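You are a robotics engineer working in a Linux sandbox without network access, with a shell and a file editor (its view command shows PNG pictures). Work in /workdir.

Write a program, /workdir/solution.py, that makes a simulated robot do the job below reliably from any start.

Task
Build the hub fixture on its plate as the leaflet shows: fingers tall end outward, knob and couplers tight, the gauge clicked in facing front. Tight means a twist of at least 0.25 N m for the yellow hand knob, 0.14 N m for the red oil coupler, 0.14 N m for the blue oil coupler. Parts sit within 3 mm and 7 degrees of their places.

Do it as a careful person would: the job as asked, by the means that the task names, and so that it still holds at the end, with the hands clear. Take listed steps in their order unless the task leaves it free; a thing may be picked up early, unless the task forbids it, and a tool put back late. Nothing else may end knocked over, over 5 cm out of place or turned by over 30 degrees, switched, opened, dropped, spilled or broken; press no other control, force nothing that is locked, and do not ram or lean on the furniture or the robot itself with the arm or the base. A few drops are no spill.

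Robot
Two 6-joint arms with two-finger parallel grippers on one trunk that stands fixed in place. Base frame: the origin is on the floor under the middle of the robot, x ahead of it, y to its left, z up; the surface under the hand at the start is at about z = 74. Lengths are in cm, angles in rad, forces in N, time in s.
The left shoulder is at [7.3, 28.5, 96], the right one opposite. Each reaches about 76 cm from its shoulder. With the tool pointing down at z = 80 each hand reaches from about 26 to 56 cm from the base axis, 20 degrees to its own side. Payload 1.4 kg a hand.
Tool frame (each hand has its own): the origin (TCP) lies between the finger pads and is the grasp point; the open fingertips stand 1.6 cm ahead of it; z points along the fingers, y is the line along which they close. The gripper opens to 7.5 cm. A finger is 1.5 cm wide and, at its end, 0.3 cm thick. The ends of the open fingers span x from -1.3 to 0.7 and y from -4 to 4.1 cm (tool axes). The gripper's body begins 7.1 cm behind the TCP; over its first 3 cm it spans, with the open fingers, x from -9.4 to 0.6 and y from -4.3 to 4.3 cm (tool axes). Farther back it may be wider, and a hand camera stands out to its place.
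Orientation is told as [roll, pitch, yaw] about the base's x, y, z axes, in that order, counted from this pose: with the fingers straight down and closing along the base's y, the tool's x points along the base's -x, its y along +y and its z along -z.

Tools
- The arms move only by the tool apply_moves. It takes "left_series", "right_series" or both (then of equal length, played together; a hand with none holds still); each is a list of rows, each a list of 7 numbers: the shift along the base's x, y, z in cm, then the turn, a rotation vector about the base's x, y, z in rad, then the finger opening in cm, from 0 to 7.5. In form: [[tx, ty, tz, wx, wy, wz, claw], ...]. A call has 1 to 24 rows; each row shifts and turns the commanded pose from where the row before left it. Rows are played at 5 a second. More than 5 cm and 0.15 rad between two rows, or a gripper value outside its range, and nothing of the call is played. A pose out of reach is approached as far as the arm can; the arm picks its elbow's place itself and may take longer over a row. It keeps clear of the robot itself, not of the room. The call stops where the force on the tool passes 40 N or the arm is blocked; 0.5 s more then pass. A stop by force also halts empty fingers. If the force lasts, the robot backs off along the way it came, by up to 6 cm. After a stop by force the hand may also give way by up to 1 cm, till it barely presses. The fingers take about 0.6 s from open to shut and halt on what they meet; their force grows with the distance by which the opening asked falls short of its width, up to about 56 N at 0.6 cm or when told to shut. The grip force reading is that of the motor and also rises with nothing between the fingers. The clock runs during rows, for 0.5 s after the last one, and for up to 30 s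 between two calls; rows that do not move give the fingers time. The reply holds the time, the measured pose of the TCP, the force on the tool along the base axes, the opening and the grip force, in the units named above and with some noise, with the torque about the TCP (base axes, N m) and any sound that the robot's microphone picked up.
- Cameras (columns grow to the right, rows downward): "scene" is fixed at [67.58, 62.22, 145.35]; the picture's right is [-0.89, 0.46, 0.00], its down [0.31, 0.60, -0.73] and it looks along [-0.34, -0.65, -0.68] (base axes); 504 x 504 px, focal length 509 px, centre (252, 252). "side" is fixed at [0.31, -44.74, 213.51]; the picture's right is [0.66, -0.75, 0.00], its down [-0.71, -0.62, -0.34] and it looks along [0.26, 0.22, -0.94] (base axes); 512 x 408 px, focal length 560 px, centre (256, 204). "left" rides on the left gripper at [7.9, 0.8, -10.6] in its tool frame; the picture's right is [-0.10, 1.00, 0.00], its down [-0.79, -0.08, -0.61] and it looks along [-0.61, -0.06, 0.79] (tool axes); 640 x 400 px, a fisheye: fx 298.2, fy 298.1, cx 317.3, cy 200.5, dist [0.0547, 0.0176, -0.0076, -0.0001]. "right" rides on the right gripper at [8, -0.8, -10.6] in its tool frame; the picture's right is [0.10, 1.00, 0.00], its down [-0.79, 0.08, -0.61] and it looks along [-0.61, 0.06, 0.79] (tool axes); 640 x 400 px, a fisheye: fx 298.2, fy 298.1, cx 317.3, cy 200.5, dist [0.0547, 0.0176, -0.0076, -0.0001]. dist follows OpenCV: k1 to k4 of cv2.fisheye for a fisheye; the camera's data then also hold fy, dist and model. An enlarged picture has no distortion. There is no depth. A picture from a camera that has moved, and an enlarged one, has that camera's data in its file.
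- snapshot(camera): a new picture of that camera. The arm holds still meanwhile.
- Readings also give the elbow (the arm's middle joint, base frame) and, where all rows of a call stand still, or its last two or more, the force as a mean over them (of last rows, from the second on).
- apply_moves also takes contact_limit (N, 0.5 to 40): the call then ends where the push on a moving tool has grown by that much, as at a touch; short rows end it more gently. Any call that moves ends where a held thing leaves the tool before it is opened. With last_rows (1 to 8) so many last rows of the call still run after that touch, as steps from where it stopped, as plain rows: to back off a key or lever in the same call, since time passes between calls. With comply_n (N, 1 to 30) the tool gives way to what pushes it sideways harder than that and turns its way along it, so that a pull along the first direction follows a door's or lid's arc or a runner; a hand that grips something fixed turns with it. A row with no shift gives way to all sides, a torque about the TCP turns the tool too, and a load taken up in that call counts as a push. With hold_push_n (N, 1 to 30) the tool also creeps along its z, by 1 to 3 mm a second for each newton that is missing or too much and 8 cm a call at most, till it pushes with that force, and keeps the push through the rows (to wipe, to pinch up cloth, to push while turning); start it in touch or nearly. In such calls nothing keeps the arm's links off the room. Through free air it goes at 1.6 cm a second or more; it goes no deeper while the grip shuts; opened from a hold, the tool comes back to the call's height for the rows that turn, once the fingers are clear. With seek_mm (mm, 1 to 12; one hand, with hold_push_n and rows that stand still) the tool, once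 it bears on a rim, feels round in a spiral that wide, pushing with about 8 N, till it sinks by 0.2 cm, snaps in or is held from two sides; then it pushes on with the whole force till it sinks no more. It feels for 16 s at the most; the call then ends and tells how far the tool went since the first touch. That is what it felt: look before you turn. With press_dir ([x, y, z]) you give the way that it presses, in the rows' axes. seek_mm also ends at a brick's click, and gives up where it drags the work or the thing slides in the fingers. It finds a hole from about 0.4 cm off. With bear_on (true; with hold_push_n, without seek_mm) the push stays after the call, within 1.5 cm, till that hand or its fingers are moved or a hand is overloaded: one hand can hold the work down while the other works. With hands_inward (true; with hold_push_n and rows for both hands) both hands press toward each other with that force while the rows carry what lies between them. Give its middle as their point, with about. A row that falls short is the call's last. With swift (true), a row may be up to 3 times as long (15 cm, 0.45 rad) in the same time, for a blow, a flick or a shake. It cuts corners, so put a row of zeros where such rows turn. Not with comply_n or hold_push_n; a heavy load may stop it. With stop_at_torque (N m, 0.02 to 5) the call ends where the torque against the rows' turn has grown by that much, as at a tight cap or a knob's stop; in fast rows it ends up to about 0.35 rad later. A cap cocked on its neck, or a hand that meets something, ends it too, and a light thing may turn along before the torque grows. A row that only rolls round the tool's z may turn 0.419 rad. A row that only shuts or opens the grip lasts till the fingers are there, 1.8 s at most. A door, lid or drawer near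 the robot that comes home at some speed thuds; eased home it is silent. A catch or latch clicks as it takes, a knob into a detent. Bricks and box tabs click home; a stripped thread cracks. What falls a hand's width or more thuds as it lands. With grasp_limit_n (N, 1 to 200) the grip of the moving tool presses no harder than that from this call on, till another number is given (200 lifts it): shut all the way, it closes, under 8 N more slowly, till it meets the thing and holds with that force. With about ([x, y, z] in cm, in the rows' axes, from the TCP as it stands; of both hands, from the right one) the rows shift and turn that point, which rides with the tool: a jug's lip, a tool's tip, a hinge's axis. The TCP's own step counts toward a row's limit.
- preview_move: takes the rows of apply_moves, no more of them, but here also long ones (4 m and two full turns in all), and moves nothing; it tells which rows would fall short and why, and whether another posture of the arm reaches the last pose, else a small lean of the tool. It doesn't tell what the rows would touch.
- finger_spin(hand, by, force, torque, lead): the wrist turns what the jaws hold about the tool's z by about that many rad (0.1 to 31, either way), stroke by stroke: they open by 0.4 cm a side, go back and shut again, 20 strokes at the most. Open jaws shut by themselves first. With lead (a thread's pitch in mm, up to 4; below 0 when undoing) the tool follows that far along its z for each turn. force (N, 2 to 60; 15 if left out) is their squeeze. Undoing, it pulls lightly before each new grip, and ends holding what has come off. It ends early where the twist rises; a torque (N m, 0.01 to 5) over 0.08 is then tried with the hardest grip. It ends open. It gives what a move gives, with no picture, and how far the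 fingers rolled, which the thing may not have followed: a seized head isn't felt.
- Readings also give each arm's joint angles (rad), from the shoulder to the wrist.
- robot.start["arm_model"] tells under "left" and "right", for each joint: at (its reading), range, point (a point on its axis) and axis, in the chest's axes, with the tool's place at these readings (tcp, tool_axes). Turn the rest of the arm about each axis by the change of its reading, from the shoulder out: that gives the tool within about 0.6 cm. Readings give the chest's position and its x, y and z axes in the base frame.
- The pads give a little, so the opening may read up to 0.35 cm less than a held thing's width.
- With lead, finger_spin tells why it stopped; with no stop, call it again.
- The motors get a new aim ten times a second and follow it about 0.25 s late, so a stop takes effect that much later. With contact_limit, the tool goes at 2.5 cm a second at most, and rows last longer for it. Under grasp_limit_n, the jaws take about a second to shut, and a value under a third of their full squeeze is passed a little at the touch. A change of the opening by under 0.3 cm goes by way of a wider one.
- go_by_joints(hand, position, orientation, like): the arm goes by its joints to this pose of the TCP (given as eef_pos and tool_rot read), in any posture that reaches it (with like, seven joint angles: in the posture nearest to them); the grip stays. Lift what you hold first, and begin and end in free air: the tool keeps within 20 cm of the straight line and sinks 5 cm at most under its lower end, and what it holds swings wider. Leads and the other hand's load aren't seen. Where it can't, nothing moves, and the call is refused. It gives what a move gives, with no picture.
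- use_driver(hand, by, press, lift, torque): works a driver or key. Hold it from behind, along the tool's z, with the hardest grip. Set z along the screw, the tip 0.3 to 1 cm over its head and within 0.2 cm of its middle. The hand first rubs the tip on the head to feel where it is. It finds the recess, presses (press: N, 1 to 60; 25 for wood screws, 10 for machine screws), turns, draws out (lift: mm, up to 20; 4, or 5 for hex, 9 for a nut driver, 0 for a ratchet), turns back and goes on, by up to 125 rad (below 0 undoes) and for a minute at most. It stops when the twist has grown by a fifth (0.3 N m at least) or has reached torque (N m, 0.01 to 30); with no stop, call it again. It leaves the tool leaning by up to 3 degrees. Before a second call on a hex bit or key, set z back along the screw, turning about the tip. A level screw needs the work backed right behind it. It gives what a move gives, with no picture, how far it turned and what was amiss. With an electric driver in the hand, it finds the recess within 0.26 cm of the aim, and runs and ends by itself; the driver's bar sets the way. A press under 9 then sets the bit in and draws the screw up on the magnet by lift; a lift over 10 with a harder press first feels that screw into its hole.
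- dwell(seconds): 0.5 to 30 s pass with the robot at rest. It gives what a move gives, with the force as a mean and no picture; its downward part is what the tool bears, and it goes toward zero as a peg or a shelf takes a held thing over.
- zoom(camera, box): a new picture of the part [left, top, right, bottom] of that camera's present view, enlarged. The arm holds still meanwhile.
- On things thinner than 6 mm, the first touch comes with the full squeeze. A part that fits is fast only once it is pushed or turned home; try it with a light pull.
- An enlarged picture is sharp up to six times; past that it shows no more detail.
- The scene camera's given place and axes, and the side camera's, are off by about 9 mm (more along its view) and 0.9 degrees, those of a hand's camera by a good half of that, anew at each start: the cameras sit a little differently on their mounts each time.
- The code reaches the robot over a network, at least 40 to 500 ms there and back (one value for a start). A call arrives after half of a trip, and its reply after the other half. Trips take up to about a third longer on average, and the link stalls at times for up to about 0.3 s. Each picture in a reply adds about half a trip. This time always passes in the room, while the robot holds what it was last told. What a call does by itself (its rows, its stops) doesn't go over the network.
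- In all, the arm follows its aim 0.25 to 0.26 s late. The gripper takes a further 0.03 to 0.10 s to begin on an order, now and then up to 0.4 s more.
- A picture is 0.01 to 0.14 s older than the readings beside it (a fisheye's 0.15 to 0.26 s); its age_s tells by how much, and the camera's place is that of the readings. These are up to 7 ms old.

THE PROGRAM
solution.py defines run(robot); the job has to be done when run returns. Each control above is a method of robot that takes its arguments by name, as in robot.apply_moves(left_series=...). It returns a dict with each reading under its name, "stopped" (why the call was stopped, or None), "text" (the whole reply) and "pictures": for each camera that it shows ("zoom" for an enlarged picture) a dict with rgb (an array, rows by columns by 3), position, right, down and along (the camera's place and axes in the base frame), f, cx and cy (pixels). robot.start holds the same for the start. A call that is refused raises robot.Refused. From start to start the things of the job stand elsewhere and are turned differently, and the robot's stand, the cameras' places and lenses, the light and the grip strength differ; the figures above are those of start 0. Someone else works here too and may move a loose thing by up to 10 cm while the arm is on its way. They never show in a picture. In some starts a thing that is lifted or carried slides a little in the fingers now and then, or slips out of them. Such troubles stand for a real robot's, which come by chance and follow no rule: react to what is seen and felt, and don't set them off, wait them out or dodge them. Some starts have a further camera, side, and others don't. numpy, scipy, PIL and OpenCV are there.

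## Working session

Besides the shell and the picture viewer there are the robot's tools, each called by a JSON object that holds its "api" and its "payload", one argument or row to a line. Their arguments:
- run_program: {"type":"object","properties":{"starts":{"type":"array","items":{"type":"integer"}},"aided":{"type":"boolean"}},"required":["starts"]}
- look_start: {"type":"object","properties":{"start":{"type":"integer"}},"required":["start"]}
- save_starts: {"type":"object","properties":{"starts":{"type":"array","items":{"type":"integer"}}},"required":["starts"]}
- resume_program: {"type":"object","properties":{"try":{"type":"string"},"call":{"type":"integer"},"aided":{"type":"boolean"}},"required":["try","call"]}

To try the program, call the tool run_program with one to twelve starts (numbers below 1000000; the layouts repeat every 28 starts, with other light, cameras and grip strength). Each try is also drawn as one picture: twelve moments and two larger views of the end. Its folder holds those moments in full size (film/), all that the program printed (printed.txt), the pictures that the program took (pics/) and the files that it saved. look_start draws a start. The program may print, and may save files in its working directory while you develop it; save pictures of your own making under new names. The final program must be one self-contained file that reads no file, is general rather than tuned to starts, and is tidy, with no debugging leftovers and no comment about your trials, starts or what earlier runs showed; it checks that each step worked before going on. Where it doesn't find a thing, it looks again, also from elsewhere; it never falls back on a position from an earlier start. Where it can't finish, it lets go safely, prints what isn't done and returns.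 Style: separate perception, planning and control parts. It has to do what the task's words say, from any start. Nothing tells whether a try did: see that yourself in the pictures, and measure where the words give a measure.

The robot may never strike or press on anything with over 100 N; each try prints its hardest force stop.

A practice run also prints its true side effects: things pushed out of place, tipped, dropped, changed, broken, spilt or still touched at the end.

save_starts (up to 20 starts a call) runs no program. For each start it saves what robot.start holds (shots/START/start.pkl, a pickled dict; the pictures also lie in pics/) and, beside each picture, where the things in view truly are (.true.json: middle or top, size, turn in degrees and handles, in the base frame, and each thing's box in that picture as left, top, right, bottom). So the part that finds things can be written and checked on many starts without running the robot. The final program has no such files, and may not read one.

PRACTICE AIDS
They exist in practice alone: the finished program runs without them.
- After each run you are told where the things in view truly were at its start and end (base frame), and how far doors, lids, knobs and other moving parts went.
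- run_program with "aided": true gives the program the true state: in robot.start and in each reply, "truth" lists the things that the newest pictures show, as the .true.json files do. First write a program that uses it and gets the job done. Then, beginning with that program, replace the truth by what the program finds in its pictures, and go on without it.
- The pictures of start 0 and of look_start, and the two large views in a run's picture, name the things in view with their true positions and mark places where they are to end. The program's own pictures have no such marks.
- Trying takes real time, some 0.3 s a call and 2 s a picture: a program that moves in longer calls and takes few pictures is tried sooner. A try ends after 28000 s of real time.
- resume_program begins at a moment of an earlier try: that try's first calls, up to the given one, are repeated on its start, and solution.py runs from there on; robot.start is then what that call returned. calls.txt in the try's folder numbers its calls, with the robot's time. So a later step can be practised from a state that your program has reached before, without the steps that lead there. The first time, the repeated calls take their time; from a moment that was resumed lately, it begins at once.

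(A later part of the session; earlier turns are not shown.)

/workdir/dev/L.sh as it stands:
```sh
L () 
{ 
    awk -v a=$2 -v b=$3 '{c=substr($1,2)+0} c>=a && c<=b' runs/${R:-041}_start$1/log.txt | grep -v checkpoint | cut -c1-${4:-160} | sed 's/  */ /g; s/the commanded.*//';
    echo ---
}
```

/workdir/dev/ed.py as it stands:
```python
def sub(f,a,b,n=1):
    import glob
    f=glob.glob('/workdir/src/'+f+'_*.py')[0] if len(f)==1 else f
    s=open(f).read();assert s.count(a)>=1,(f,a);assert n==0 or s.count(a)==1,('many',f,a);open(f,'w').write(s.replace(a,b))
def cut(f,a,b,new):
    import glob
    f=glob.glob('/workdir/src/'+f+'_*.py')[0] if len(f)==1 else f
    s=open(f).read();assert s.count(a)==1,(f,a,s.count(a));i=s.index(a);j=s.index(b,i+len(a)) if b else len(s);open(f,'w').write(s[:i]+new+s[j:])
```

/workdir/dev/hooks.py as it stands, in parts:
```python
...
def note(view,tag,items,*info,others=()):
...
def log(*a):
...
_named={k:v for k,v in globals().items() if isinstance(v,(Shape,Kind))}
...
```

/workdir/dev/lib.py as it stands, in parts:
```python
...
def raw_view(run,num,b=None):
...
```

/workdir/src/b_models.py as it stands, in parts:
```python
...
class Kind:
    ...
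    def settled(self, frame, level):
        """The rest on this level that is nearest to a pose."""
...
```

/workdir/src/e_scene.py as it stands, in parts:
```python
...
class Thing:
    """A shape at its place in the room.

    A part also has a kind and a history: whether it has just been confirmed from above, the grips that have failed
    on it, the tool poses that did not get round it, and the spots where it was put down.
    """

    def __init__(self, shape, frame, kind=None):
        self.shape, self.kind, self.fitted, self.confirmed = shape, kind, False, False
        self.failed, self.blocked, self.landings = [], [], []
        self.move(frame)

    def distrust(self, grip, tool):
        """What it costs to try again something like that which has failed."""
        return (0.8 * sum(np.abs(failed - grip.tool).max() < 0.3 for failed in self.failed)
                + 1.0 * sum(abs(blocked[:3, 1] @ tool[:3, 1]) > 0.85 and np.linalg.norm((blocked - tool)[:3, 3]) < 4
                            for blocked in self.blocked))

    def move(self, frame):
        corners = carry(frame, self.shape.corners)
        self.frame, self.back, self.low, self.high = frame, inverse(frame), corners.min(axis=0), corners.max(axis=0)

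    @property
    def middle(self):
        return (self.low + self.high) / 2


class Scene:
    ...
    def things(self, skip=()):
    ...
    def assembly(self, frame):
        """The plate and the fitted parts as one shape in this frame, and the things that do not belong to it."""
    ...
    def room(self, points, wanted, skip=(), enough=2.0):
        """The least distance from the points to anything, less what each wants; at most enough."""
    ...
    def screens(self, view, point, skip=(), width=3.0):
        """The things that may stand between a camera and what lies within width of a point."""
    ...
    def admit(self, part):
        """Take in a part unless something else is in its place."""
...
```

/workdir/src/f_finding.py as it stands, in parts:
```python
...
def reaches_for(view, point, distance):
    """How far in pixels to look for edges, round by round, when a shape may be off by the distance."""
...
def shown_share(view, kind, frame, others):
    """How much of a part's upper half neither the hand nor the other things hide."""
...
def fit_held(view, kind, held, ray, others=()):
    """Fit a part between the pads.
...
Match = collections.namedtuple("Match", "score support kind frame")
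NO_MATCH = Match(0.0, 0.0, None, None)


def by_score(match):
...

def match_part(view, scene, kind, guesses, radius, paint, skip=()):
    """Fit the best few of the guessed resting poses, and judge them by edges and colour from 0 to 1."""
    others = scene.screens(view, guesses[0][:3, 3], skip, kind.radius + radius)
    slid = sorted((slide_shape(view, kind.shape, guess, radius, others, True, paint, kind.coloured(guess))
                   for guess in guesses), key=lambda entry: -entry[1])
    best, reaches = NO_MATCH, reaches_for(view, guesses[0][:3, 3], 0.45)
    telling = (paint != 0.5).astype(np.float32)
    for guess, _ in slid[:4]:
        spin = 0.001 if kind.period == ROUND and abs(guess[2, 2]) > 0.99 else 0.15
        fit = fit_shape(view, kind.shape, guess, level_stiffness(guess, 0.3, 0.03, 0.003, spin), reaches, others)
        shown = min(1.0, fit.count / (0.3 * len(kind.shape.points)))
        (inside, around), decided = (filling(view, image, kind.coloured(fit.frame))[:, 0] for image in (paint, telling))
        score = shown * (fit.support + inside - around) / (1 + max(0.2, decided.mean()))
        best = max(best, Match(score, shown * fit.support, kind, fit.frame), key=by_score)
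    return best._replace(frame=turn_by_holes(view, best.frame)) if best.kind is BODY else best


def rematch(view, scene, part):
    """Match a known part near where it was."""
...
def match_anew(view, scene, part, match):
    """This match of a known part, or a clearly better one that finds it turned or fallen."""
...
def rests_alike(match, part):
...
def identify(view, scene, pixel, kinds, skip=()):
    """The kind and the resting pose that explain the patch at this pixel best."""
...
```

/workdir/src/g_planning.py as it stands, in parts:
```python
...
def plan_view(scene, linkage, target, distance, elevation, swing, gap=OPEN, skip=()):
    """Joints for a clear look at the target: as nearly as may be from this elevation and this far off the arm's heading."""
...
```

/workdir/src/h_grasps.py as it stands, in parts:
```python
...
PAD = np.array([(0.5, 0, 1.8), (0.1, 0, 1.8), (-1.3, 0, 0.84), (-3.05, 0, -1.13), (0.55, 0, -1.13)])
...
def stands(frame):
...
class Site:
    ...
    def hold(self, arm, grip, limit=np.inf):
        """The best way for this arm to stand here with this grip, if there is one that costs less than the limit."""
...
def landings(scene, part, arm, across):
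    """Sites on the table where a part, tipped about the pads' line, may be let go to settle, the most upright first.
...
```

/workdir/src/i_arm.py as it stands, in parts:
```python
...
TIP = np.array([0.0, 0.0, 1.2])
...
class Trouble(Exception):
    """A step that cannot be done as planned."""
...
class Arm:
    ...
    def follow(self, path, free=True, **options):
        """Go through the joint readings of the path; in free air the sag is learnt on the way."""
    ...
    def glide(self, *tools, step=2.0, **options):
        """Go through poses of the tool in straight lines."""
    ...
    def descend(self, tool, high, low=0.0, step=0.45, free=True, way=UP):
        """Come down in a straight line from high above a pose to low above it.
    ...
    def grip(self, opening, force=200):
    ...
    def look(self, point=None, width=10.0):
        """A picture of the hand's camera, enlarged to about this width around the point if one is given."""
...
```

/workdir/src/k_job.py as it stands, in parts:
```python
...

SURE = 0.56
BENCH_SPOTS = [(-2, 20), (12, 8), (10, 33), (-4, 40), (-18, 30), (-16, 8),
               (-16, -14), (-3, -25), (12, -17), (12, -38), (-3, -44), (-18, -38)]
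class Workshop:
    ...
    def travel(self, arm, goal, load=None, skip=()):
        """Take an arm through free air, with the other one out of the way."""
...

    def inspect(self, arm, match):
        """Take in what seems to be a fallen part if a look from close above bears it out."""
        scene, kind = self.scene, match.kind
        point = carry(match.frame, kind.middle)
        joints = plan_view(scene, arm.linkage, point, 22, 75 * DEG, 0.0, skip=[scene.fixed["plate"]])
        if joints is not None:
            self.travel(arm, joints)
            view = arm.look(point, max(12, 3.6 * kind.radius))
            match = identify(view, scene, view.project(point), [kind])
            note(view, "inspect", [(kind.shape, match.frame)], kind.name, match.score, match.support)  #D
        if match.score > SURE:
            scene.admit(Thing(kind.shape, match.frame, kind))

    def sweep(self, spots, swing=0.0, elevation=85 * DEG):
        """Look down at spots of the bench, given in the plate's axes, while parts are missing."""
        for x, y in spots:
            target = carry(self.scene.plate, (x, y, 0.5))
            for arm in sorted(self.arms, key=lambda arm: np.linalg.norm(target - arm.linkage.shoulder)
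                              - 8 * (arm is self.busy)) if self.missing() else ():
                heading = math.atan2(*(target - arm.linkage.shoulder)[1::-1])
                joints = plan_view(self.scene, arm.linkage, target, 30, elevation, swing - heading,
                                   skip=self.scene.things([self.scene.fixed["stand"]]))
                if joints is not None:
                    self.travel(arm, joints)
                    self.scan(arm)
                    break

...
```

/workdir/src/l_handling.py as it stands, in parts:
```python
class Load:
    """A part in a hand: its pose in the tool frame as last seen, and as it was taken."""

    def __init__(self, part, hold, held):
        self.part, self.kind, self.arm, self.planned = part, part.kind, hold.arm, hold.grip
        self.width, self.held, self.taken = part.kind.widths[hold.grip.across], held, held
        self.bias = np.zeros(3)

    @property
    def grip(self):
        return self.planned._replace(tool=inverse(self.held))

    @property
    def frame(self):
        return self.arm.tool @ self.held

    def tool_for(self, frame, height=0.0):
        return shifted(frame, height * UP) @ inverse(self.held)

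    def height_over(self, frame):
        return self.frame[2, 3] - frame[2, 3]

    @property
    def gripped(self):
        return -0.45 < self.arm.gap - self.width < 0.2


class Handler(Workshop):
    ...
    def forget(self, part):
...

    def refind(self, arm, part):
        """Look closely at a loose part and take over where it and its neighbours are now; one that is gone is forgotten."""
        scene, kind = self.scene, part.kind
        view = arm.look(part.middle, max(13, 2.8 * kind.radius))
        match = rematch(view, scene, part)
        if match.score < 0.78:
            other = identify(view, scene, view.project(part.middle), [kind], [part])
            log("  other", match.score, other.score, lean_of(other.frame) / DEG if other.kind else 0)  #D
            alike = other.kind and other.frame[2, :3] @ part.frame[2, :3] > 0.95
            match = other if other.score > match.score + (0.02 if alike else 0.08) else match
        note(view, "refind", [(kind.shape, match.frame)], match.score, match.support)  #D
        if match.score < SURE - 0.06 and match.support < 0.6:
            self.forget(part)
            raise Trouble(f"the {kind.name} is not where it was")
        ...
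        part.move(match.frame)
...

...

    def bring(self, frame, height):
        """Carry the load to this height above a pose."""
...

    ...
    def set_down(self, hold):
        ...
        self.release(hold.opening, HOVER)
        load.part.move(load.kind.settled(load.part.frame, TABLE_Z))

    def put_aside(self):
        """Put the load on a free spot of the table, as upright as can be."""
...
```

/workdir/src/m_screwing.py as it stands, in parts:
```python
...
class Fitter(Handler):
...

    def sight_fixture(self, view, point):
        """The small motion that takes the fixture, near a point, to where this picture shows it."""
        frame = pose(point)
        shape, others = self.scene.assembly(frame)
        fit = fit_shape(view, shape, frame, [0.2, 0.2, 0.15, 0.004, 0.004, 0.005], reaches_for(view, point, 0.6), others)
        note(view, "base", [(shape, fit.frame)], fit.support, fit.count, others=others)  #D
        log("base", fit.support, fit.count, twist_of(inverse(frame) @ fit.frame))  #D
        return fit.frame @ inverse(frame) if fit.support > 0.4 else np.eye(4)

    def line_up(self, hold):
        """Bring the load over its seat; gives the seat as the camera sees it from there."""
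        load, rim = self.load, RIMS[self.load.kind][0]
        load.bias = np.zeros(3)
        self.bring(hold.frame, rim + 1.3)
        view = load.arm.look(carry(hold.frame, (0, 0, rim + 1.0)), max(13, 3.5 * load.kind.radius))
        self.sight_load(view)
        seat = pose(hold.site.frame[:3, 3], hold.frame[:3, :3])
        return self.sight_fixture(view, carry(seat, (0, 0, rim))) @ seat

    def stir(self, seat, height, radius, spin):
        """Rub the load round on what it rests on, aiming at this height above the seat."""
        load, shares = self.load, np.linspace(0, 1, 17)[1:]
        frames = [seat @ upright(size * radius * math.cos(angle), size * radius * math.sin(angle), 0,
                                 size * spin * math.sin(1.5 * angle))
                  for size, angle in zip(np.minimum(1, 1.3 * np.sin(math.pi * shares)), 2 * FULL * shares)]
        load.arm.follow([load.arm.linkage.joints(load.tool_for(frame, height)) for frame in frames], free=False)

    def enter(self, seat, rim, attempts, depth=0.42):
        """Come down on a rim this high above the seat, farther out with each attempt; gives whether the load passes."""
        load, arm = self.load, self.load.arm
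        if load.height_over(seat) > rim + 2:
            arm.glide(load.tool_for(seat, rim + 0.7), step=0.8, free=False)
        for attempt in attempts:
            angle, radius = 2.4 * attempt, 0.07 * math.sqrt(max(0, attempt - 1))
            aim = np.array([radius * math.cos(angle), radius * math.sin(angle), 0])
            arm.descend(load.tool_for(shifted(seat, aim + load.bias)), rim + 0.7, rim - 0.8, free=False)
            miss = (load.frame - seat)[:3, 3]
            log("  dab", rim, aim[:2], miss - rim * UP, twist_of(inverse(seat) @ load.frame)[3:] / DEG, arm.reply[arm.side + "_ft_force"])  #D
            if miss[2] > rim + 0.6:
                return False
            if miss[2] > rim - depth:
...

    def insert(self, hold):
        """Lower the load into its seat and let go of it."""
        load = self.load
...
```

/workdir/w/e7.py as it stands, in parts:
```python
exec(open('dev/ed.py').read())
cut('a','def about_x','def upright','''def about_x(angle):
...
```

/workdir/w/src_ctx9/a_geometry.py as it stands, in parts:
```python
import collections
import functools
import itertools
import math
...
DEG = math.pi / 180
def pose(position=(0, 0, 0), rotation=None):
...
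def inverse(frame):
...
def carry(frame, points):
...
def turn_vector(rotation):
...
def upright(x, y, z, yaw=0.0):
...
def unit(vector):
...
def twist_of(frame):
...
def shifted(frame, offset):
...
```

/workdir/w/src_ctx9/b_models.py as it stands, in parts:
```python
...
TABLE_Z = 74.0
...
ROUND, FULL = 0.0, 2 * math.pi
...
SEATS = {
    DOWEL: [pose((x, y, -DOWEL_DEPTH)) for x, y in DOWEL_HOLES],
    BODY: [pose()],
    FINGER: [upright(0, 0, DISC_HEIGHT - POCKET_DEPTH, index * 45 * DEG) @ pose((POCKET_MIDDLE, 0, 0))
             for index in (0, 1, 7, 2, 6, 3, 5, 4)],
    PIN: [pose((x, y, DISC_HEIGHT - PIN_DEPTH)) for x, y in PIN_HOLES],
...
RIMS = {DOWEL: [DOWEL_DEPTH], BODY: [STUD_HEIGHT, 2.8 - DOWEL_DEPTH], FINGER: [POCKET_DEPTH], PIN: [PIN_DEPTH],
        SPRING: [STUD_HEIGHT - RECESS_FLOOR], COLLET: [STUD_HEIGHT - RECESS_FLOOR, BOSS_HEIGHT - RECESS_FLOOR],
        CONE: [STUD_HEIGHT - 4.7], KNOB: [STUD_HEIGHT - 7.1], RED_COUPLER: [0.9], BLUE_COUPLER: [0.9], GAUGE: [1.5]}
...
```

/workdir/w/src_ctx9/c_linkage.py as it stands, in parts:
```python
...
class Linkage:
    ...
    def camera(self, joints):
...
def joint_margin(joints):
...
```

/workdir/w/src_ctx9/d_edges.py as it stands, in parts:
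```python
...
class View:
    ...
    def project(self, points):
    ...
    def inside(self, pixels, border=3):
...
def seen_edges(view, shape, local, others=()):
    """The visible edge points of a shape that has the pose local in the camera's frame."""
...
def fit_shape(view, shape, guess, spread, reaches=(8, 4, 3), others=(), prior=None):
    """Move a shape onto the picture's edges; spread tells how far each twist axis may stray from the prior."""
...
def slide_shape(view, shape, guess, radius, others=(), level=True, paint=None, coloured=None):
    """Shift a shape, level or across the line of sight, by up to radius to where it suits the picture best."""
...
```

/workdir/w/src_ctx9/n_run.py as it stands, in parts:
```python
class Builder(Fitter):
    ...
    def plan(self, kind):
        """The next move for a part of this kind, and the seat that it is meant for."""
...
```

```bash
cd /workdir; cat > /tmp/e1.py <<'EOF'
exec(open('dev/ed.py').read())
cut('l','class Load:','    @property\n    def grip','''class Load:
    """A part in a hand: its pose in the tool frame as last seen and as it was taken, and the ray on which it was found."""

    def __init__(self, part, hold, held, ray):
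        self.part, self.kind, self.arm, self.planned = part, part.kind, hold.arm, hold.grip
        self.width, self.held, self.taken, self.ray = part.kind.widths[hold.grip.across], held, held, ray

''')
cut('l','    def refind(','    def bring(','''    def confirm(self, arm, part):
        """Settle from close above where and how a loose part rests; one that is gone is forgotten."""
        view = self.look_down(arm, part.middle, part.kind, [part])
        match = match_anew(view, self.scene, part, rematch(view, self.scene, part))
        note(view, "confirm", [(part.kind.shape, match.frame)], match.score, match.support)  #D
        if not credible(match):
            self.forget(part)
            raise Trouble(f"the {part.kind.name} is not where it was")
        log("confirm", part.kind.name, match.score, twist_of(inverse(part.frame) @ match.frame))  #D
        part.move(match.frame)
        part.confirmed = True

    def refind(self, arm, part):
        """Look closely at a loose part and take over where it and its neighbours are now; gives whether it shows."""
        scene, kind = self.scene, part.kind
        view = arm.look(part.middle, max(13, 2.8 * kind.radius))
        match, confirmed, part.confirmed = rematch(view, scene, part), part.confirmed, False
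        match = match if confirmed else match_anew(view, scene, part, match)
        note(view, "refind", [(kind.shape, match.frame)], match.score, match.support)  #D
        if not (credible(match) and rests_alike(match, part)):
            if confirmed and match.score <= 0.3:
                part.blocked.append(arm.tool)
            return confirmed and match.score > 0.3
        log("refind", kind.name, match.score, twist_of(inverse(part.frame) @ match.frame))  #D
        part.move(match.frame)
        for other in scene.parts:
            if (other is not part and not other.fitted and view.inside(view.project(other.middle), 20)
                    and np.linalg.norm(other.middle - part.middle) < 4 + kind.radius):
                match = rematch(view, scene, other)
                log("  neighbour", other.kind.name, match.score, match.kind and (match.frame - other.frame)[:3, 3])  #D
                other.move(match.frame if match.score > SURE + 0.1 else other.frame)
        return True

    def take(self, hold):
        """Pick a part up. Gives False, with the hand still empty, if the part's place calls for a new plan."""
        arm, site, tool = hold.arm, hold.site, hold.frame @ hold.grip.tool
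        part, kind, squared, way = site.part, site.kind, inverse(site.frame) @ hold.frame, site.way(tool)
        arm.opening = hold.opening
        self.travel(arm, arm.linkage.joints(shifted(tool, site.rise * way)))
        if not self.refind(arm, part):
            self.confirm(arm, part)
            return False
        tool, ray = part.frame @ squared @ hold.grip.tool, unit(part.middle - arm.linkage.camera(arm.joints)[:3, 3])
        shift, swing = np.linalg.norm(twist_of(inverse(site.frame) @ part.frame).reshape(2, 3), axis=1)
        if (shift > 1.0 or swing > 0.15 or joint_margin(arm.linkage.joints(tool)) < 0.02
                or site.room(arm.linkage, tool, hold.opening) < -site.leeway - 0.05):
            return False
        self.reach_round(arm, part, tool, way)
        arm.grip(0, kind.force)
        log("gripped", kind.name, arm.gap, arm.reply[arm.side + "_finger_force"])  #D
        held = inverse(arm.tool) @ part.frame @ squared
        held[1, 3] = inverse(hold.grip.tool)[1, 3]
        load = Load(part, hold, held, ray @ arm.tool[:3, :3])
        if not load.gripped:
            arm.grip(hold.opening, kind.force)
            part.blocked.append(tool)
            raise Trouble(f"the {kind.name} is not between the pads")
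        self.load, arm.point, arm.lift = load, carry(held, kind.middle), kind.weight
        arm.glide(shifted(arm.tool, 1.5 * way), shifted(arm.tool, site.rise * way), step=1.5)
        self.sight_load()
        return True

    @staticmethod
    def reach_round(arm, part, tool, way):
        """Lower the open fingers round a part."""
        clear = max(1.0, part.high[2] + 0.5 - carry(tool, PAD)[:, 2].min())
        arm.glide(shifted(tool, clear * way))
        arm.descend(tool, clear, step=0.6, way=way)
        for tries_left in (3, 2, 1, 0):
            miss = carry(arm.tool, TIP) - carry(tool, TIP)
            log("  at grasp", miss, turn_vector(arm.tool[:3, :3] @ tool[:3, :3].T) / DEG)  #D
            if not (tries_left and 0.2 < np.abs(miss).max() < 1.0):
                break
            arm.follow([arm.linkage.joints(tool)])
        if np.linalg.norm(miss[:2]) > 0.38 or not -0.35 < miss[2] < 0.45:
            part.blocked.append(tool)
            raise Trouble(f"the fingers do not get round the {part.kind.name}")

    def sight_load(self, view=None):
        """See how the load sits in the hand."""
        load = self.load
        view = view or load.arm.look(carry(load.frame, load.kind.middle), max(8, 2.8 * load.kind.radius))
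        tool = view.linkage.tool(view.joints)
        fit = fit_held(view, load.kind, load.taken, load.ray, self.scene.screens(view, carry(tool, TIP), [load.part]))
        unscreened = len(seen_edges(view, load.kind.shape, inverse(view.frame) @ fit.frame)[0])
        note(view, "held", [(load.kind.shape, fit.frame)], fit.support, fit.count)  #D
        log("held", fit.support, fit.count, unscreened, (fit.frame - tool @ load.taken)[:3, 3], turn_vector((inverse(tool) @ fit.frame)[:3, :3] @ load.taken[:3, :3].T) / DEG, load.arm.gap)  #D
        in_sight = fit.count >= max(25, 0.55 * unscreened)
        if in_sight and fit.support > 0.45:
            load.held = inverse(tool) @ fit.frame
            if np.linalg.norm((load.held - load.taken)[:3, 3]) > 0.15:
                load.taken = load.held
        load.part.move(tool @ load.held)
        if not load.gripped or in_sight and fit.support < 0.3:
            raise Trouble(f"the {load.kind.name} is not in the hand as it should be")

''')
sub('l','''        load.part.move(load.kind.settled(load.part.frame, TABLE_Z))
''','''        load.part.move(load.kind.settled(load.part.frame, TABLE_Z))
        load.part.landings.append(load.part.middle)
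''')
cut('k','    def inspect(','    def sweep(','''    def look_down(self, arm, point, kind, skip=()):
        """A close view from above of a part of this kind at the point, or else one from where the arm stands."""
        joints = plan_view(self.scene, arm.linkage, point, 22, 75 * DEG, 0.0, skip=[self.scene.fixed["plate"], *skip])
        if joints is not None:
            self.travel(arm, joints)
        return arm.look(point, max(12, 3.6 * kind.radius))

    def inspect(self, arm, match):
        """Take in what seems to be a fallen part if a look from close above bears it out."""
        kind, point = match.kind, carry(match.frame, match.kind.middle)
        view = self.look_down(arm, point, kind)
        match = identify(view, self.scene, view.project(point), [kind])
        note(view, "inspect", [(kind.shape, match.frame)], kind.name, match.score, match.support)  #D
        if match.score > SURE:
            self.scene.admit(Thing(kind.shape, match.frame, kind))

''')
sub('k','SURE = 0.56\n','')
sub('f','''NO_MATCH = Match(0.0, 0.0, None, None)
''','''NO_MATCH = Match(0.0, 0.0, None, None)
SURE = 0.56
''')
sub('f','''def match_part(''','''def credible(match):
    """Whether a match will do for a part that is expected there."""
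    return match.score > SURE - 0.06 or match.support > 0.6


def match_part(''')
EOF
python /tmp/e1.py; grep -n "blocked" src/*.py
```

```text
src/e_scene.py:14:        self.failed, self.blocked, self.landings = [], [], []
src/e_scene.py:20:                + 1.0 * sum(abs(blocked[:3, 1] @ tool[:3, 1]) > 0.85 and np.linalg.norm((blocked - tool)[:3, 3]) < 4
src/e_scene.py:21:                            for blocked in self.blocked))
src/l_handling.py:59:                part.blocked.append(arm.tool)
src/l_handling.py:93:            part.blocked.append(tool)
src/l_handling.py:113:            part.blocked.append(tool)
```

```bash
cd /workdir; cat > /tmp/e2.py <<'EOF'
exec(open('dev/ed.py').read())
sub('l','''        match, confirmed, part.confirmed = rematch(view, scene, part), part.confirmed, False
        match = match if confirmed else match_anew(view, scene, part, match)
''','''        match = rematch(view, scene, part)
        match = match if part.confirmed else match_anew(view, scene, part, match)
''')
sub('l','''            if confirmed and match.score <= 0.3:
                part.blocked.append(arm.tool)
            return confirmed and match.score > 0.3
''','''            return part.confirmed and match.score > 0.3
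''')
sub('l','''        if not self.refind(arm, part):
            self.confirm(arm, part)
            return False
''','''        if not self.refind(arm, part):
            part.blocked += [tool] if part.confirmed else []
            self.confirm(arm, part)
            return False
        part.confirmed = False
''')
EOF
python /tmp/e2.py; source dev/L.sh; python dev/sum.py 041; cat w/seats.py
```

```text
041_start33  |83 dowR24:dsv |100 dowL16:ds*2dv |122 bodL32: <131  9 : held thing left tool> |137 bodL32:ddv |156 finR0>: |171 finL35h:dvvv |192 finR35h:dv |211 finR0>: |226 finL35h:dsv |244 finR0>: |259 finL20:ds*4dd <295 does not go in> |306 finL20h:ddd <337 does not go in> |348 finL20:ds*4dv |378 finR0>: |393 finR32:dsv |412 finR8>: |427 finL24:dsdv |449 finR24>: |465 finR24:ds*12 <510 does not go in> |521 finR16h:ds*2v |540 finR24h>: <544 fingers do not get round fin> |545 finR16hh>: <551 fingers do not get round fin> |552 finR35X>: |566 finR24:ds*12 <614 does not go in> |625 finR24h:dv |641 pinL38: |644 pinL38:ds*8v |683 pinR50>: |702 pinL24:dv |720 sprL32:dv |736 colL32:ddv |756 conL32^:dv |773 knoL32:dscdcTv |899 redR0:dscTv |951 bluR16:dcTv |1001 gauR29:ds*2 (snap)v
041_start49  |79 dowL38^:ds*10v |125 dowR55>: <128 dowel is not where it was> |132 dowR55>: <135 dowel is not where it was> |139 dowR55>: <145 fingers do not get round dow> |146 dowR55>: <148 dowel is not where it was> |152 dowR55>: <156 fingers do not get round dow> |157 dowR55>: <159 dowel is not where it was> |169 dowR55>: <171 dowel is not where it was> |175 dowR55>: |191 dowL24:dv |208 bodL35:ds*3v |230 finL35hh:dvv |248 finR32>: |265 finL31^~12:ds*4v |292 finR16>: |307 finL35h:dv |324 finR24>: |340 finL12^~6:dsv |361 finR8>: |377 finL31^~12:dsv |398 finR0>: |414 finL24:dv |432 finR32>: |450 finR35: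 |453 finR35h:ds*2v |472 finR42hh: |475 finR32>: |491 finL24:dv |510 pinL42:ds*5v |540 pinL24:dv <++556 no way is found to bring a s>
041_start50  |80 dowR0:dv |98 dowR16:dv |114 bodR0:ddv |132 finR0:dv |148 finR0:dv |164 finR0:dsv |181 finR0:dv |197 finR8:dv |214 finR0h:dv |232 finR24>: |248 finR24:dv |265 finR24>: |279 finR24:dv |297 pinR16:dv |313 pinR8: <316 right arm does not get where> |317 pinR0hh: <321 fingers do not get round pin> |322 pinR8: <325 right arm does not get where> |326 pinR0hh:dv |343 sprR0:dv |359 colR0:ddsdv |379 conR16^:dv |396 knoL0>: |411 knoR0:dcTv |500 redR0:dcTv |549 bluR0:dcTv |601 gauR0:d (snap)v
041_start57  |80 dowR0:dv |96 dowR8:dv |112 bodR24:ddv |130 finR0:dv |146 finR0:dv |162 finR0:dv |178 finR0:dv |194 finR16:dv |211 finR0:dv |229 finR46>: |232 finR34>: |247 finR24:dsdv |265 finR29>: |267 finR32h>: |269 finR29h>: <273 fingers do not get round fin> |274 finR24hh>: <280 fingers do not get round fin> |281 finR8X>: |296 finR24: |298 finR16h:dv |314 pinR16:dv |330 pinR16:dv |346 sprR8:dv |363 colR24:ddv |381 conR0^:dv |398 knoL0>: |413 knoR0:dcTv |501 redR0:dcTv |551 bluR0:dcTv |601 gauR0:d (snap)v
041_start60  |80 dowR29:dsv |97 dowL0:dsv |115 bodL29:ds*2v |135 finR0>: <144  15 : held thing left tool> |152 finR16>: |166 finL32h:dvv |185 finR38>: |200 finL25^~6:dsv |219 finR8>: |234 finL32h:dvvv |257 finR42>: |275 finL10:dv |295 finR0>: |310 finR28:dv |326 finR46>: |341 finL24:ds*2v |363 finR38>: |378 finR24:dv |396 finR2hh~112_>: |410 finR49hh~7_>: |424 finR29:dsv |444 pinL32:ds*2v |464 pinL16:dv |480 sprL29:dsdv |498 colL29:ddv |516 conL29^:dsv |533 knoL29:dcTv |653 redR8:dcTv |704 bluR16:dscTv |755 gauR32:d (snap)v
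041_start62  |83 dowR16: |85 dowR0:dv <101 no way is found to bring a d> |105 dowR38: <109 fingers do not get round dow> |110 dowR28: <114 fingers do not get round dow> |115 dowR28: <119 fingers do not get round dow> |120 dowR34: <124 fingers do not get round dow> |125 dowR28: <129 fingers do not get round dow> |130 dowR34: <134 fingers do not get round dow> |135 dowR28: <139 fingers do not get round dow> |140 dowR28hhh: <144 fingers do not get round dow> |145 dowR34: <149 fingers do not get round dow> |150 dowR28: <154 fingers do not get round dow> |155 dowR38hhh: <159 fingers do not get round dow> |160 dowR28hhh: <164 fingers do not get round dow> |165 dowR34: <169 fingers do not get round dow> |170 dowR28: <174 fingers do not get round dow> |175 dowR38hhh: <179 fingers do not get round dow> |180 dowR34: <184 fingers do not get round dow> |185 dowR28: <189 fingers do not get round dow> |190 dowR28hhh: <194 fingers do not get round dow> |195 dowR38hhh: <199 fingers do not get round dow>
041_start63  |76 dowR29:dv |92 dowL32:dsv |110 bodL24:ds*2v |130 finR24:dvv |151 finR24:ds*4dvv |181 finR24: <183 is not where it was> |187 finR24:dvv |206 finR24:dvv |225 finR10:dv |241 finR8:dsv |260 finR24>: |277 finR24:dv |295 finR24>: |310 finL24:ds*2dv |332 pinL29:dsv |349 pinL16:dv |365 sprR10:dsv |384 colL24:ddv |403 conL24^:dv |419 knoL24:dcTv |505 redR0:dcTv |555 bluR0:dscTv |605 gauR16:d (snap)v
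041_start65  |78 dowR24:dv |96 dowR38:ds*2v |115 bodL35>: |130 bodR35:ds*5dv |162 finR32h:dsdv |182 finR32h:ds*2vv |205 finR30^~6:ds*4dv |235 finR20^~12:ds*4v |259 finR35>: |273 finR20:dsdv |292 finR50>: |307 finL35:ds*2v |330 finR32h>: |346 finR24:dv |364 finR32h>: |378 finR24:ds*12 <424 does not go in> |436 finR16h:dsdv |454 pinL55hh: <460 fingers do not get round pin> |461 pinL50^:ds*12 <507 pin does not go in> |518 pinL55hh:dsv |535 pinR24:dsv |553 sprR29:dsv |571 colL24>: |586 colR29:ddsv |607 conR29^:dsv |625 knoL0>: |640 knoR29:dscdscTv |767 redR8:dcTv |818 bluR29:dcTv |867 gauR32:dsd (snap)v
041_start69  |82 dowR42: <84 dowel is not where it was> |89 dowR42: <92 dowel is not where it was> |97 dowR42: <104 fingers do not get round dow> |105 dowR42:ds*4v |128 dowL16:dv |145 bodL35: <147 body is not where it was> |151 bodL35:ddv |169 finR16>: |185 finL35h^~3:dsdvv |207 finR0>: |222 finL31^~12:dv |243 finR0>: <250 fingers do not get round fin> |251 finR24>: |265 finL35h^~3:dvv |284 finR16>: |299 finL21^~6:ds*12 <346 does not go in> |359 finL9^~9:ds*12 <406 does not go in> |418 finL9h^~9:dsv |436 finR55: |439 finR16>: |453 finL31^~12:dsv |474 finR42>: |490 finL24:ds*6dv |526 finR29>: |542 finR35: |545 finR35h:dv |562 finR35>: |576 finL24:ds*4v |604 pinL42:ds*5v <++634 no way is found to bring a p>
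041_start72  |81 dowR0:dv |97 dowR29:dv |114 bodR35:ddv |132 finR8:dv |148 finR8:dsv |166 finR0:dv |183 finR0:dv |199 finR24:dv |217 finR29>: |231 finR10:dv |249 finR35>: |266 finR24:dv |285 finR8h>: |300 finR24:dv |317 pinR16:dv |334 pinR13hhh~111_>: |349 pinR53~3_>: |363 pinR16:dv |379 sprR16:dv |395 colR0:ddsv |414 conR0^:dv |430 knoR29: |432 knoL27~43_>: |435 knoR29: |438 knoL27~43_>: |441 knoR29: |444 knoL27~43_>: |447 knoR29: |450 knoL27~43_>: |453 knoR29: |456 knoL27~43_>: |459 knoR29: |462 knoL27~43_>: |465 knoR29: |468 knoL27~43_>: |471 knoR29: |474 knoL27~43_>: |477 knoR29: |480 knoL27~43_>:
041_start75  |76 dowR35:dsv |93 dowL32:dv |110 bodL42:ds*2v |130 finR40hh^~12:dsv |151 finR40hh^~15:dv |170 finR38h^~15:ds*2v |191 finR50>: |206 finL29^~9:ds*5v |241 finR0>: |257 finR28^~3:dv |273 finR42>: |288 finL29:dsdv |307 finR8>: |323 finR24:dsdv |342 finR55>: |358 finR29:ds*6v |392 pinL46: <400 pin cannot be put there as i> |411 pinL46:dv |427 pinL35hh:dsv |444 sprL55: <446 spring is not where it was> |450 sprL55: <455 fingers do not get round spr> |456 sprL55:dv |475 colR35:dsddds*7dds*2v |525 conR35^:dv |541 knoL42:dcTv |761 redR16:dcTv |812 bluR29:dcTv |866 gauR38:d <882  2 : arm was blocked> |893 gauR38:d <908  2 : arm was blocked> |919 gauR38:d <934  3 : arm was blocked> |945 gauR61:d (snap)v
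041_start81  |81 dowR24:dv |97 dowR24:dv |113 bodL35: <121 body is not between pads> |122 bodL38: <125 body is not where it was> |129 bodL38:ddsv |148 finR32h:dv |165 finR32h:dv |182 finR25^~6:dsdv |200 finR38>: <208  8 : held thing left tool> |216 finR32>: |231 finL35:ds*2dv |252 finR24h>: |268 finR10:dv |284 finR35>: |300 finL24:dsdv |320 finR35>: |335 finR24:dsdv |354 finR2hh~112_>: |369 finR49hh~7_>: |383 finR24:ds*3v |406 pinR8>: |420 pinL42:ds*3v |443 pinR13hhh~111_>: |458 pinR4~66_>: |472 pinR4~66_>: |486 pinR4~66_>: |500 pinR4~66_>: |514 pinR4~66_>: |528 pinR4~66_>: |542 pinR4~66_>: |557 pinR4~66_>: |571 pinR4~66_>: |587 pinR4~66_>: <593  5 : held thing left tool> |601 pinR53~3_>: |616 pinR16:dv |632 sprR29:dv |648 colL35:ds*4v |673 conR29^:dv |690 knoL35:dscdcTv |825 redR0:dscTv |876 bluR16:dcTv |927 gauR24:ds*2d (snap)v
exec(open('/workdir/dev/lib.py').read())
pl=pickle.load(open('/workdir/w/plates2.pkl','rb'))
class A:
    def __init__(s,side): s.side=side;s.linkage=Linkage(side,np.eye(4))
arms=[A('right'),A('left')]
for s in map(int,sys.argv[1].split(',')):
    sc=Scene();sc.set_plate(upright(pl[s][0],pl[s][1],76));sc.fixed['leaflet']=Thing(LEAFLET,sc.plate@pose((15,0,-2)))
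    out=[]
    for k,seats in SEATS.items():
        for seat in seats:
            tg=Site(sc,k,sc.plate@seat,seat=True)
            hs=tg.holds(arms)
            def d(h):
                t=h.frame@h.grip.tool
                return f'{h.arm.side[0]}{round(math.acos(min(1,-t[2,2]))/DEG)}'+('X' if h.grip.cost>=2 else 'h'*round(h.grip.cost/.35))+'^'*int(h.frame[2,3]>tg.frame[2,3]+.1)+(f'~{lean_of(h.frame)/DEG:.0f}' if lean_of(h.frame)>.01 else '')+f'/{h.cost:.1f}'
            out.append(f'{k.name[:3]}:'+(d(hs[0]) if hs else 'NONE'))
            p=Thing(k.shape,sc.plate@seat,k);p.fitted=True;sc.parts.append(p)
    print(s,np.round(pl[s][:2]),' '.join(out))
```

```bash
cd /workdir; cat > /tmp/e3.py <<'EOF'
exec(open('dev/ed.py').read())
cut('m','    def sight_fixture(','    def insert(','''    def sight_fixture(self, view, point):
        """The small motion that takes the fixture, near a point, to where this picture shows it."""
        frame, spread = pose(point), np.array([0.2, 0.2, 0.15, 0.004, 0.004, 0.005])
        shape, others = self.scene.assembly(frame)
        fit = fit_shape(view, shape, frame, spread, reaches_for(view, point, 0.6), others)
        if fit.support < 0.55:
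            guess = slide_shape(view, shape, frame, 1.0, others, level=False)[0]
            second = fit_shape(view, shape, guess, 2 * spread, reaches_for(view, point, 0.3), others, prior=frame)
            log("  base again", fit.support, second.support)  #D
            fit = second if second.support > fit.support + 0.04 else fit
        note(view, "base", [(shape, fit.frame)], fit.support, fit.count, others=others)  #D
        log("base", fit.support, fit.count, twist_of(inverse(frame) @ fit.frame))  #D
        return fit.frame @ inverse(frame) if fit.support > 0.4 else np.eye(4)

    def line_up(self, hold):
        """Bring the load over its seat; gives the seat as the camera sees it from there."""
        load, rim = self.load, RIMS[self.load.kind][0]
        self.bring(hold.frame, rim + 1.3)
        view = load.arm.look(carry(hold.frame, (0, 0, rim + 1.0)), max(13, 3.5 * load.kind.radius))
        self.sight_load(view)
        seat = pose(hold.site.frame[:3, 3], hold.frame[:3, :3])
        return self.sight_fixture(view, carry(seat, (0, 0, rim))) @ seat

    def stir(self, seat, radius, spin, push):
        """Rub the load round over the seat, pushing it straight down on whatever it rests on with so many newtons."""
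        load, arm, shares = self.load, self.load.arm, np.linspace(0, 1, 17)[1:]
        height = load.height_over(seat)
        tools = [load.tool_for(seat @ upright(size * radius * math.cos(angle), size * radius * math.sin(angle), 0,
                                              size * spin * math.sin(1.5 * angle)), height)
                 for size, angle in zip(np.minimum(1, 1.3 * np.sin(math.pi * shares)), 2 * FULL * shares)]
        tools += [load.tool_for(seat, height - deeper) for deeper in (0.25, 0.5)]
        arm.lift = load.kind.weight - push
        try:
            arm.follow([arm.linkage.joints(tool) for tool in tools], free=False)
        finally:
            arm.lift = load.kind.weight
        log("  stir", push, radius, (load.frame - seat)[:3, 3], twist_of(inverse(seat) @ load.frame)[3:] / DEG, arm.reply[arm.side + "_ft_force"])  #D

    def enter(self, seat, rim, attempts, depth=0.42):
        """Come down on a rim this high above the seat, farther out with each attempt; gives whether the load passes."""
        load, arm = self.load, self.load.arm
        if load.height_over(seat) > rim + 2:
            arm.glide(load.tool_for(seat, rim + 0.7), step=0.8, free=False)
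        for attempt in attempts:
            angle, radius = 2.4 * attempt, 0.07 * math.sqrt(max(0, attempt - 1))
            aim = shifted(seat, (radius * math.cos(angle), radius * math.sin(angle), 0))
            arm.descend(load.tool_for(aim), rim + 0.7, rim - 0.8, free=False)
            log("  dab", rim, (aim - seat)[:2, 3], (load.frame - seat)[:3, 3], twist_of(inverse(seat) @ load.frame)[3:] / DEG, arm.reply[arm.side + "_ft_force"])  #D
            if load.height_over(seat) > rim + 0.6:
                return False
            if load.height_over(seat) > rim - depth:
                self.stir(aim, 0.25 + 0.07 * (attempt % 4), 2.5 * DEG * (load.kind.period > 1), 2.2)
            if load.height_over(seat) < rim - depth:
                return True
        return False

    def bottom_out(self, seat):
        """Push the load down lightly, wiggling it if it sticks; gives whether it has reached the seat."""
        load = self.load
        load.arm.glide(load.tool_for(seat, -0.7), step=0.4, free=False)
        for push in (3, 5, 5):
            if load.height_over(seat) > 0.3 and np.linalg.norm((load.frame - seat)[:2, 3]) < 0.65:
                self.stir(seat, 0.2, 1.5 * DEG, push)
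        log("after", twist_of(inverse(seat) @ load.frame), load.arm.reply[load.arm.side + "_ft_force"])  #D
        return load.height_over(seat) < 0.45

    def click_in(self, seat):
        """Press the load home until it is heard to latch, and try it with a light pull."""
        load, arm = self.load, self.load.arm
        for push in (6, 8.5, 11, 14):
            with contextlib.suppress(Stopped):
                self.stir(seat, 0.0 if arm.sounds else 0.15, 0.0, push)
            if arm.sounds:
                break
        home = load.height_over(seat)
        for arm.lift in (0.0, load.kind.weight + 4):
            arm.glide(load.tool_for(seat), free=False)
        log("click", push, arm.sounds, home, load.height_over(seat), arm.reply[arm.side + "_ft_force"])  #D
        arm.lift = load.kind.weight
        return load.height_over(seat) < home + 0.03 * push + 0.5

''')
sub('a','import collections\n','import collections\nimport contextlib\n')
EOF
python /tmp/e3.py; cat >> dev/lib.py <<'EOF'
_named['BEAM']=STAND;_restore0=restore
def restore(path):
    b=_restore0(path);sc=b.scene
    if 'beam' in sc.fixed: del sc.fixed['beam'];sc.fixed={'stand':Thing(STAND,np.eye(4)),**sc.fixed}
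    for t in sc.things():
        t.__dict__.setdefault('confirmed',False);t.__dict__.setdefault('landings',[])
    return b
EOF
cat > w/q1.py <<'EOF'
exec(open('/workdir/dev/lib.py').read())
log=lambda *a:None;note=lambda *a,**k:None
import re
K={k.name:k for k in SEATS}
rows=[]
for run in sys.argv[1].split(','):
    run='041_start'+run;d=f'/workdir/runs/{run}'
    L=[l for l in open(d+'/log.txt') if '] seated' in l]
    notes=sorted(glob.glob(d+'/n/*_seated.jpg'))
    for l,f in zip(L,notes):
        m=re.match(r'\[(\d+)\] seated (\D+) ([\d.]+) (\d+) \[(.*)\]',l);call=int(m[1]);kind=K[m[2]];off=np.array(m[5].split(),float)
        n=int(f.split('/')[-1][:3]);v=raw_view(run,n);sc=v.b.scene;fr=v.frames[0]
        # leave out the loose part that was taken
        others=[(t.shape,t.frame) for t in sc.things([sc.fixed['stand']]) if t.fitted or t.kind is None]
        sh=shown_share(v,kind,fr,others)
        rows.append((run[-2:],call,kind.name,float(m[3]),int(m[4]),sh,np.linalg.norm(off[:3]),np.linalg.norm(off[3:])/DEG))
pickle.dump(rows,open('q1_%s.pkl'%sys.argv[2],'wb'))
EOF
cd w; (timeout 550 python q1.py 33,49,50,57,60,62 a & timeout 550 python q1.py 63,65,69,72,75,81 b; wait); python - <<'EOF'
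import pickle,numpy as np
R=pickle.load(open('q1_a.pkl','rb'))+pickle.load(open('q1_b.pkl','rb'))
for k in dict.fromkeys(r[2] for r in R):
    a=np.array([r[3:] for r in R if r[2]==k]);print(k,len(a),'sup',np.percentile(a[:,0],[0,10,50]).round(2),'share',np.percentile(a[:,2],[0,10,50]).round(2))
for r in R:
    sc=r[3]*min(1,r[5]/0.75)
    if sc<0.58 and r[3]>0.5: print(r[:3],'%.2f n%d share %.2f off %.2f %.1f'%r[3:],'-> %.2f'%sc)
EOF
```

```text
dowel 23 sup [0.69 0.75 0.85] share [0.68 0.68 1.  ]
body 11 sup [0.77 0.8  0.84] share [0.7  0.7  0.77]
finger 101 sup [0.   0.   0.89] share [0.   0.39 1.  ]
pin 21 sup [0.67 0.72 0.86] share [0.64 0.72 1.  ]
spring 9 sup [0.67 0.72 0.9 ] share [0.65 0.65 0.71]
collet 9 sup [0.72 0.74 0.79] share [0.72 0.76 0.89]
cone 9 sup [0.84 0.86 0.9 ] share [0.82 0.82 0.86]
knob 8 sup [0.67 0.68 0.82] share [0.91 0.91 0.97]
red coupler 8 sup [0.57 0.62 0.73] share [1. 1. 1.]
blue coupler 8 sup [0.64 0.7  0.74] share [1. 1. 1.]
gauge 8 sup [0.72 0.76 0.84] share [1. 1. 1.]
('33', 211, 'finger') 0.80 n45 share 0.39 off 0.05 1.6 -> 0.41
('33', 244, 'finger') 0.89 n28 share 0.39 off 0.01 0.3 -> 0.46
('33', 951, 'red coupler') 0.57 n223 share 1.00 off 0.19 1.8 -> 0.57
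('49', 324, 'finger') 0.85 n41 share 0.39 off 0.01 0.5 -> 0.44
('49', 398, 'finger') 0.80 n46 share 0.39 off 0.04 1.2 -> 0.41
('69', 474, 'finger') 0.78 n50 share 0.55 off 0.03 0.7 -> 0.57
('72', 217, 'finger') 0.69 n45 share 0.39 off 0.01 0.5 -> 0.36
('75', 170, 'finger') 0.72 n47 share 0.45 off 0.07 0.5 -> 0.43
('81', 165, 'finger') 0.77 n47 share 0.39 off 0.11 0.7 -> 0.40
('81', 182, 'finger') 0.94 n49 share 0.45 off 0.07 1.3 -> 0.57
```

```bash
cd /workdir/w; python - <<'EOF'
import pickle,numpy as np
R=pickle.load(open('q1_a.pkl','rb'))+pickle.load(open('q1_b.pkl','rb'))
for r in R:
    if r[0]=='33' and r[2]=='finger': print(r[:3],'%.2f n%d share %.2f off %.2f %.1f'%r[3:])
EOF
cd ..; python dev/at.py 3 420 041/33:211,244,378,412:seated :306-306 041/49:324:seated
```

```text
('33', 188, 'finger') 0.00 n0 share 0.00 off 0.00 0.0
('33', 190, 'finger') 0.23 n88 share 1.00 off 0.09 0.1
('33', 192, 'finger') 0.90 n82 share 1.00 off 0.04 0.5
('33', 211, 'finger') 0.80 n45 share 0.39 off 0.05 1.6
('33', 244, 'finger') 0.89 n28 share 0.39 off 0.01 0.3
('33', 378, 'finger') 0.78 n63 share 0.65 off 0.28 1.6
('33', 412, 'finger') 0.92 n86 share 1.00 off 0.05 0.5
('33', 449, 'finger') 0.97 n112 share 1.00 off 0.18 0.8
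('33', 540, 'finger') 0.85 n115 share 1.00 off 0.14 1.3
('33', 641, 'finger') 0.90 n91 share 1.00 off 0.08 0.4
```

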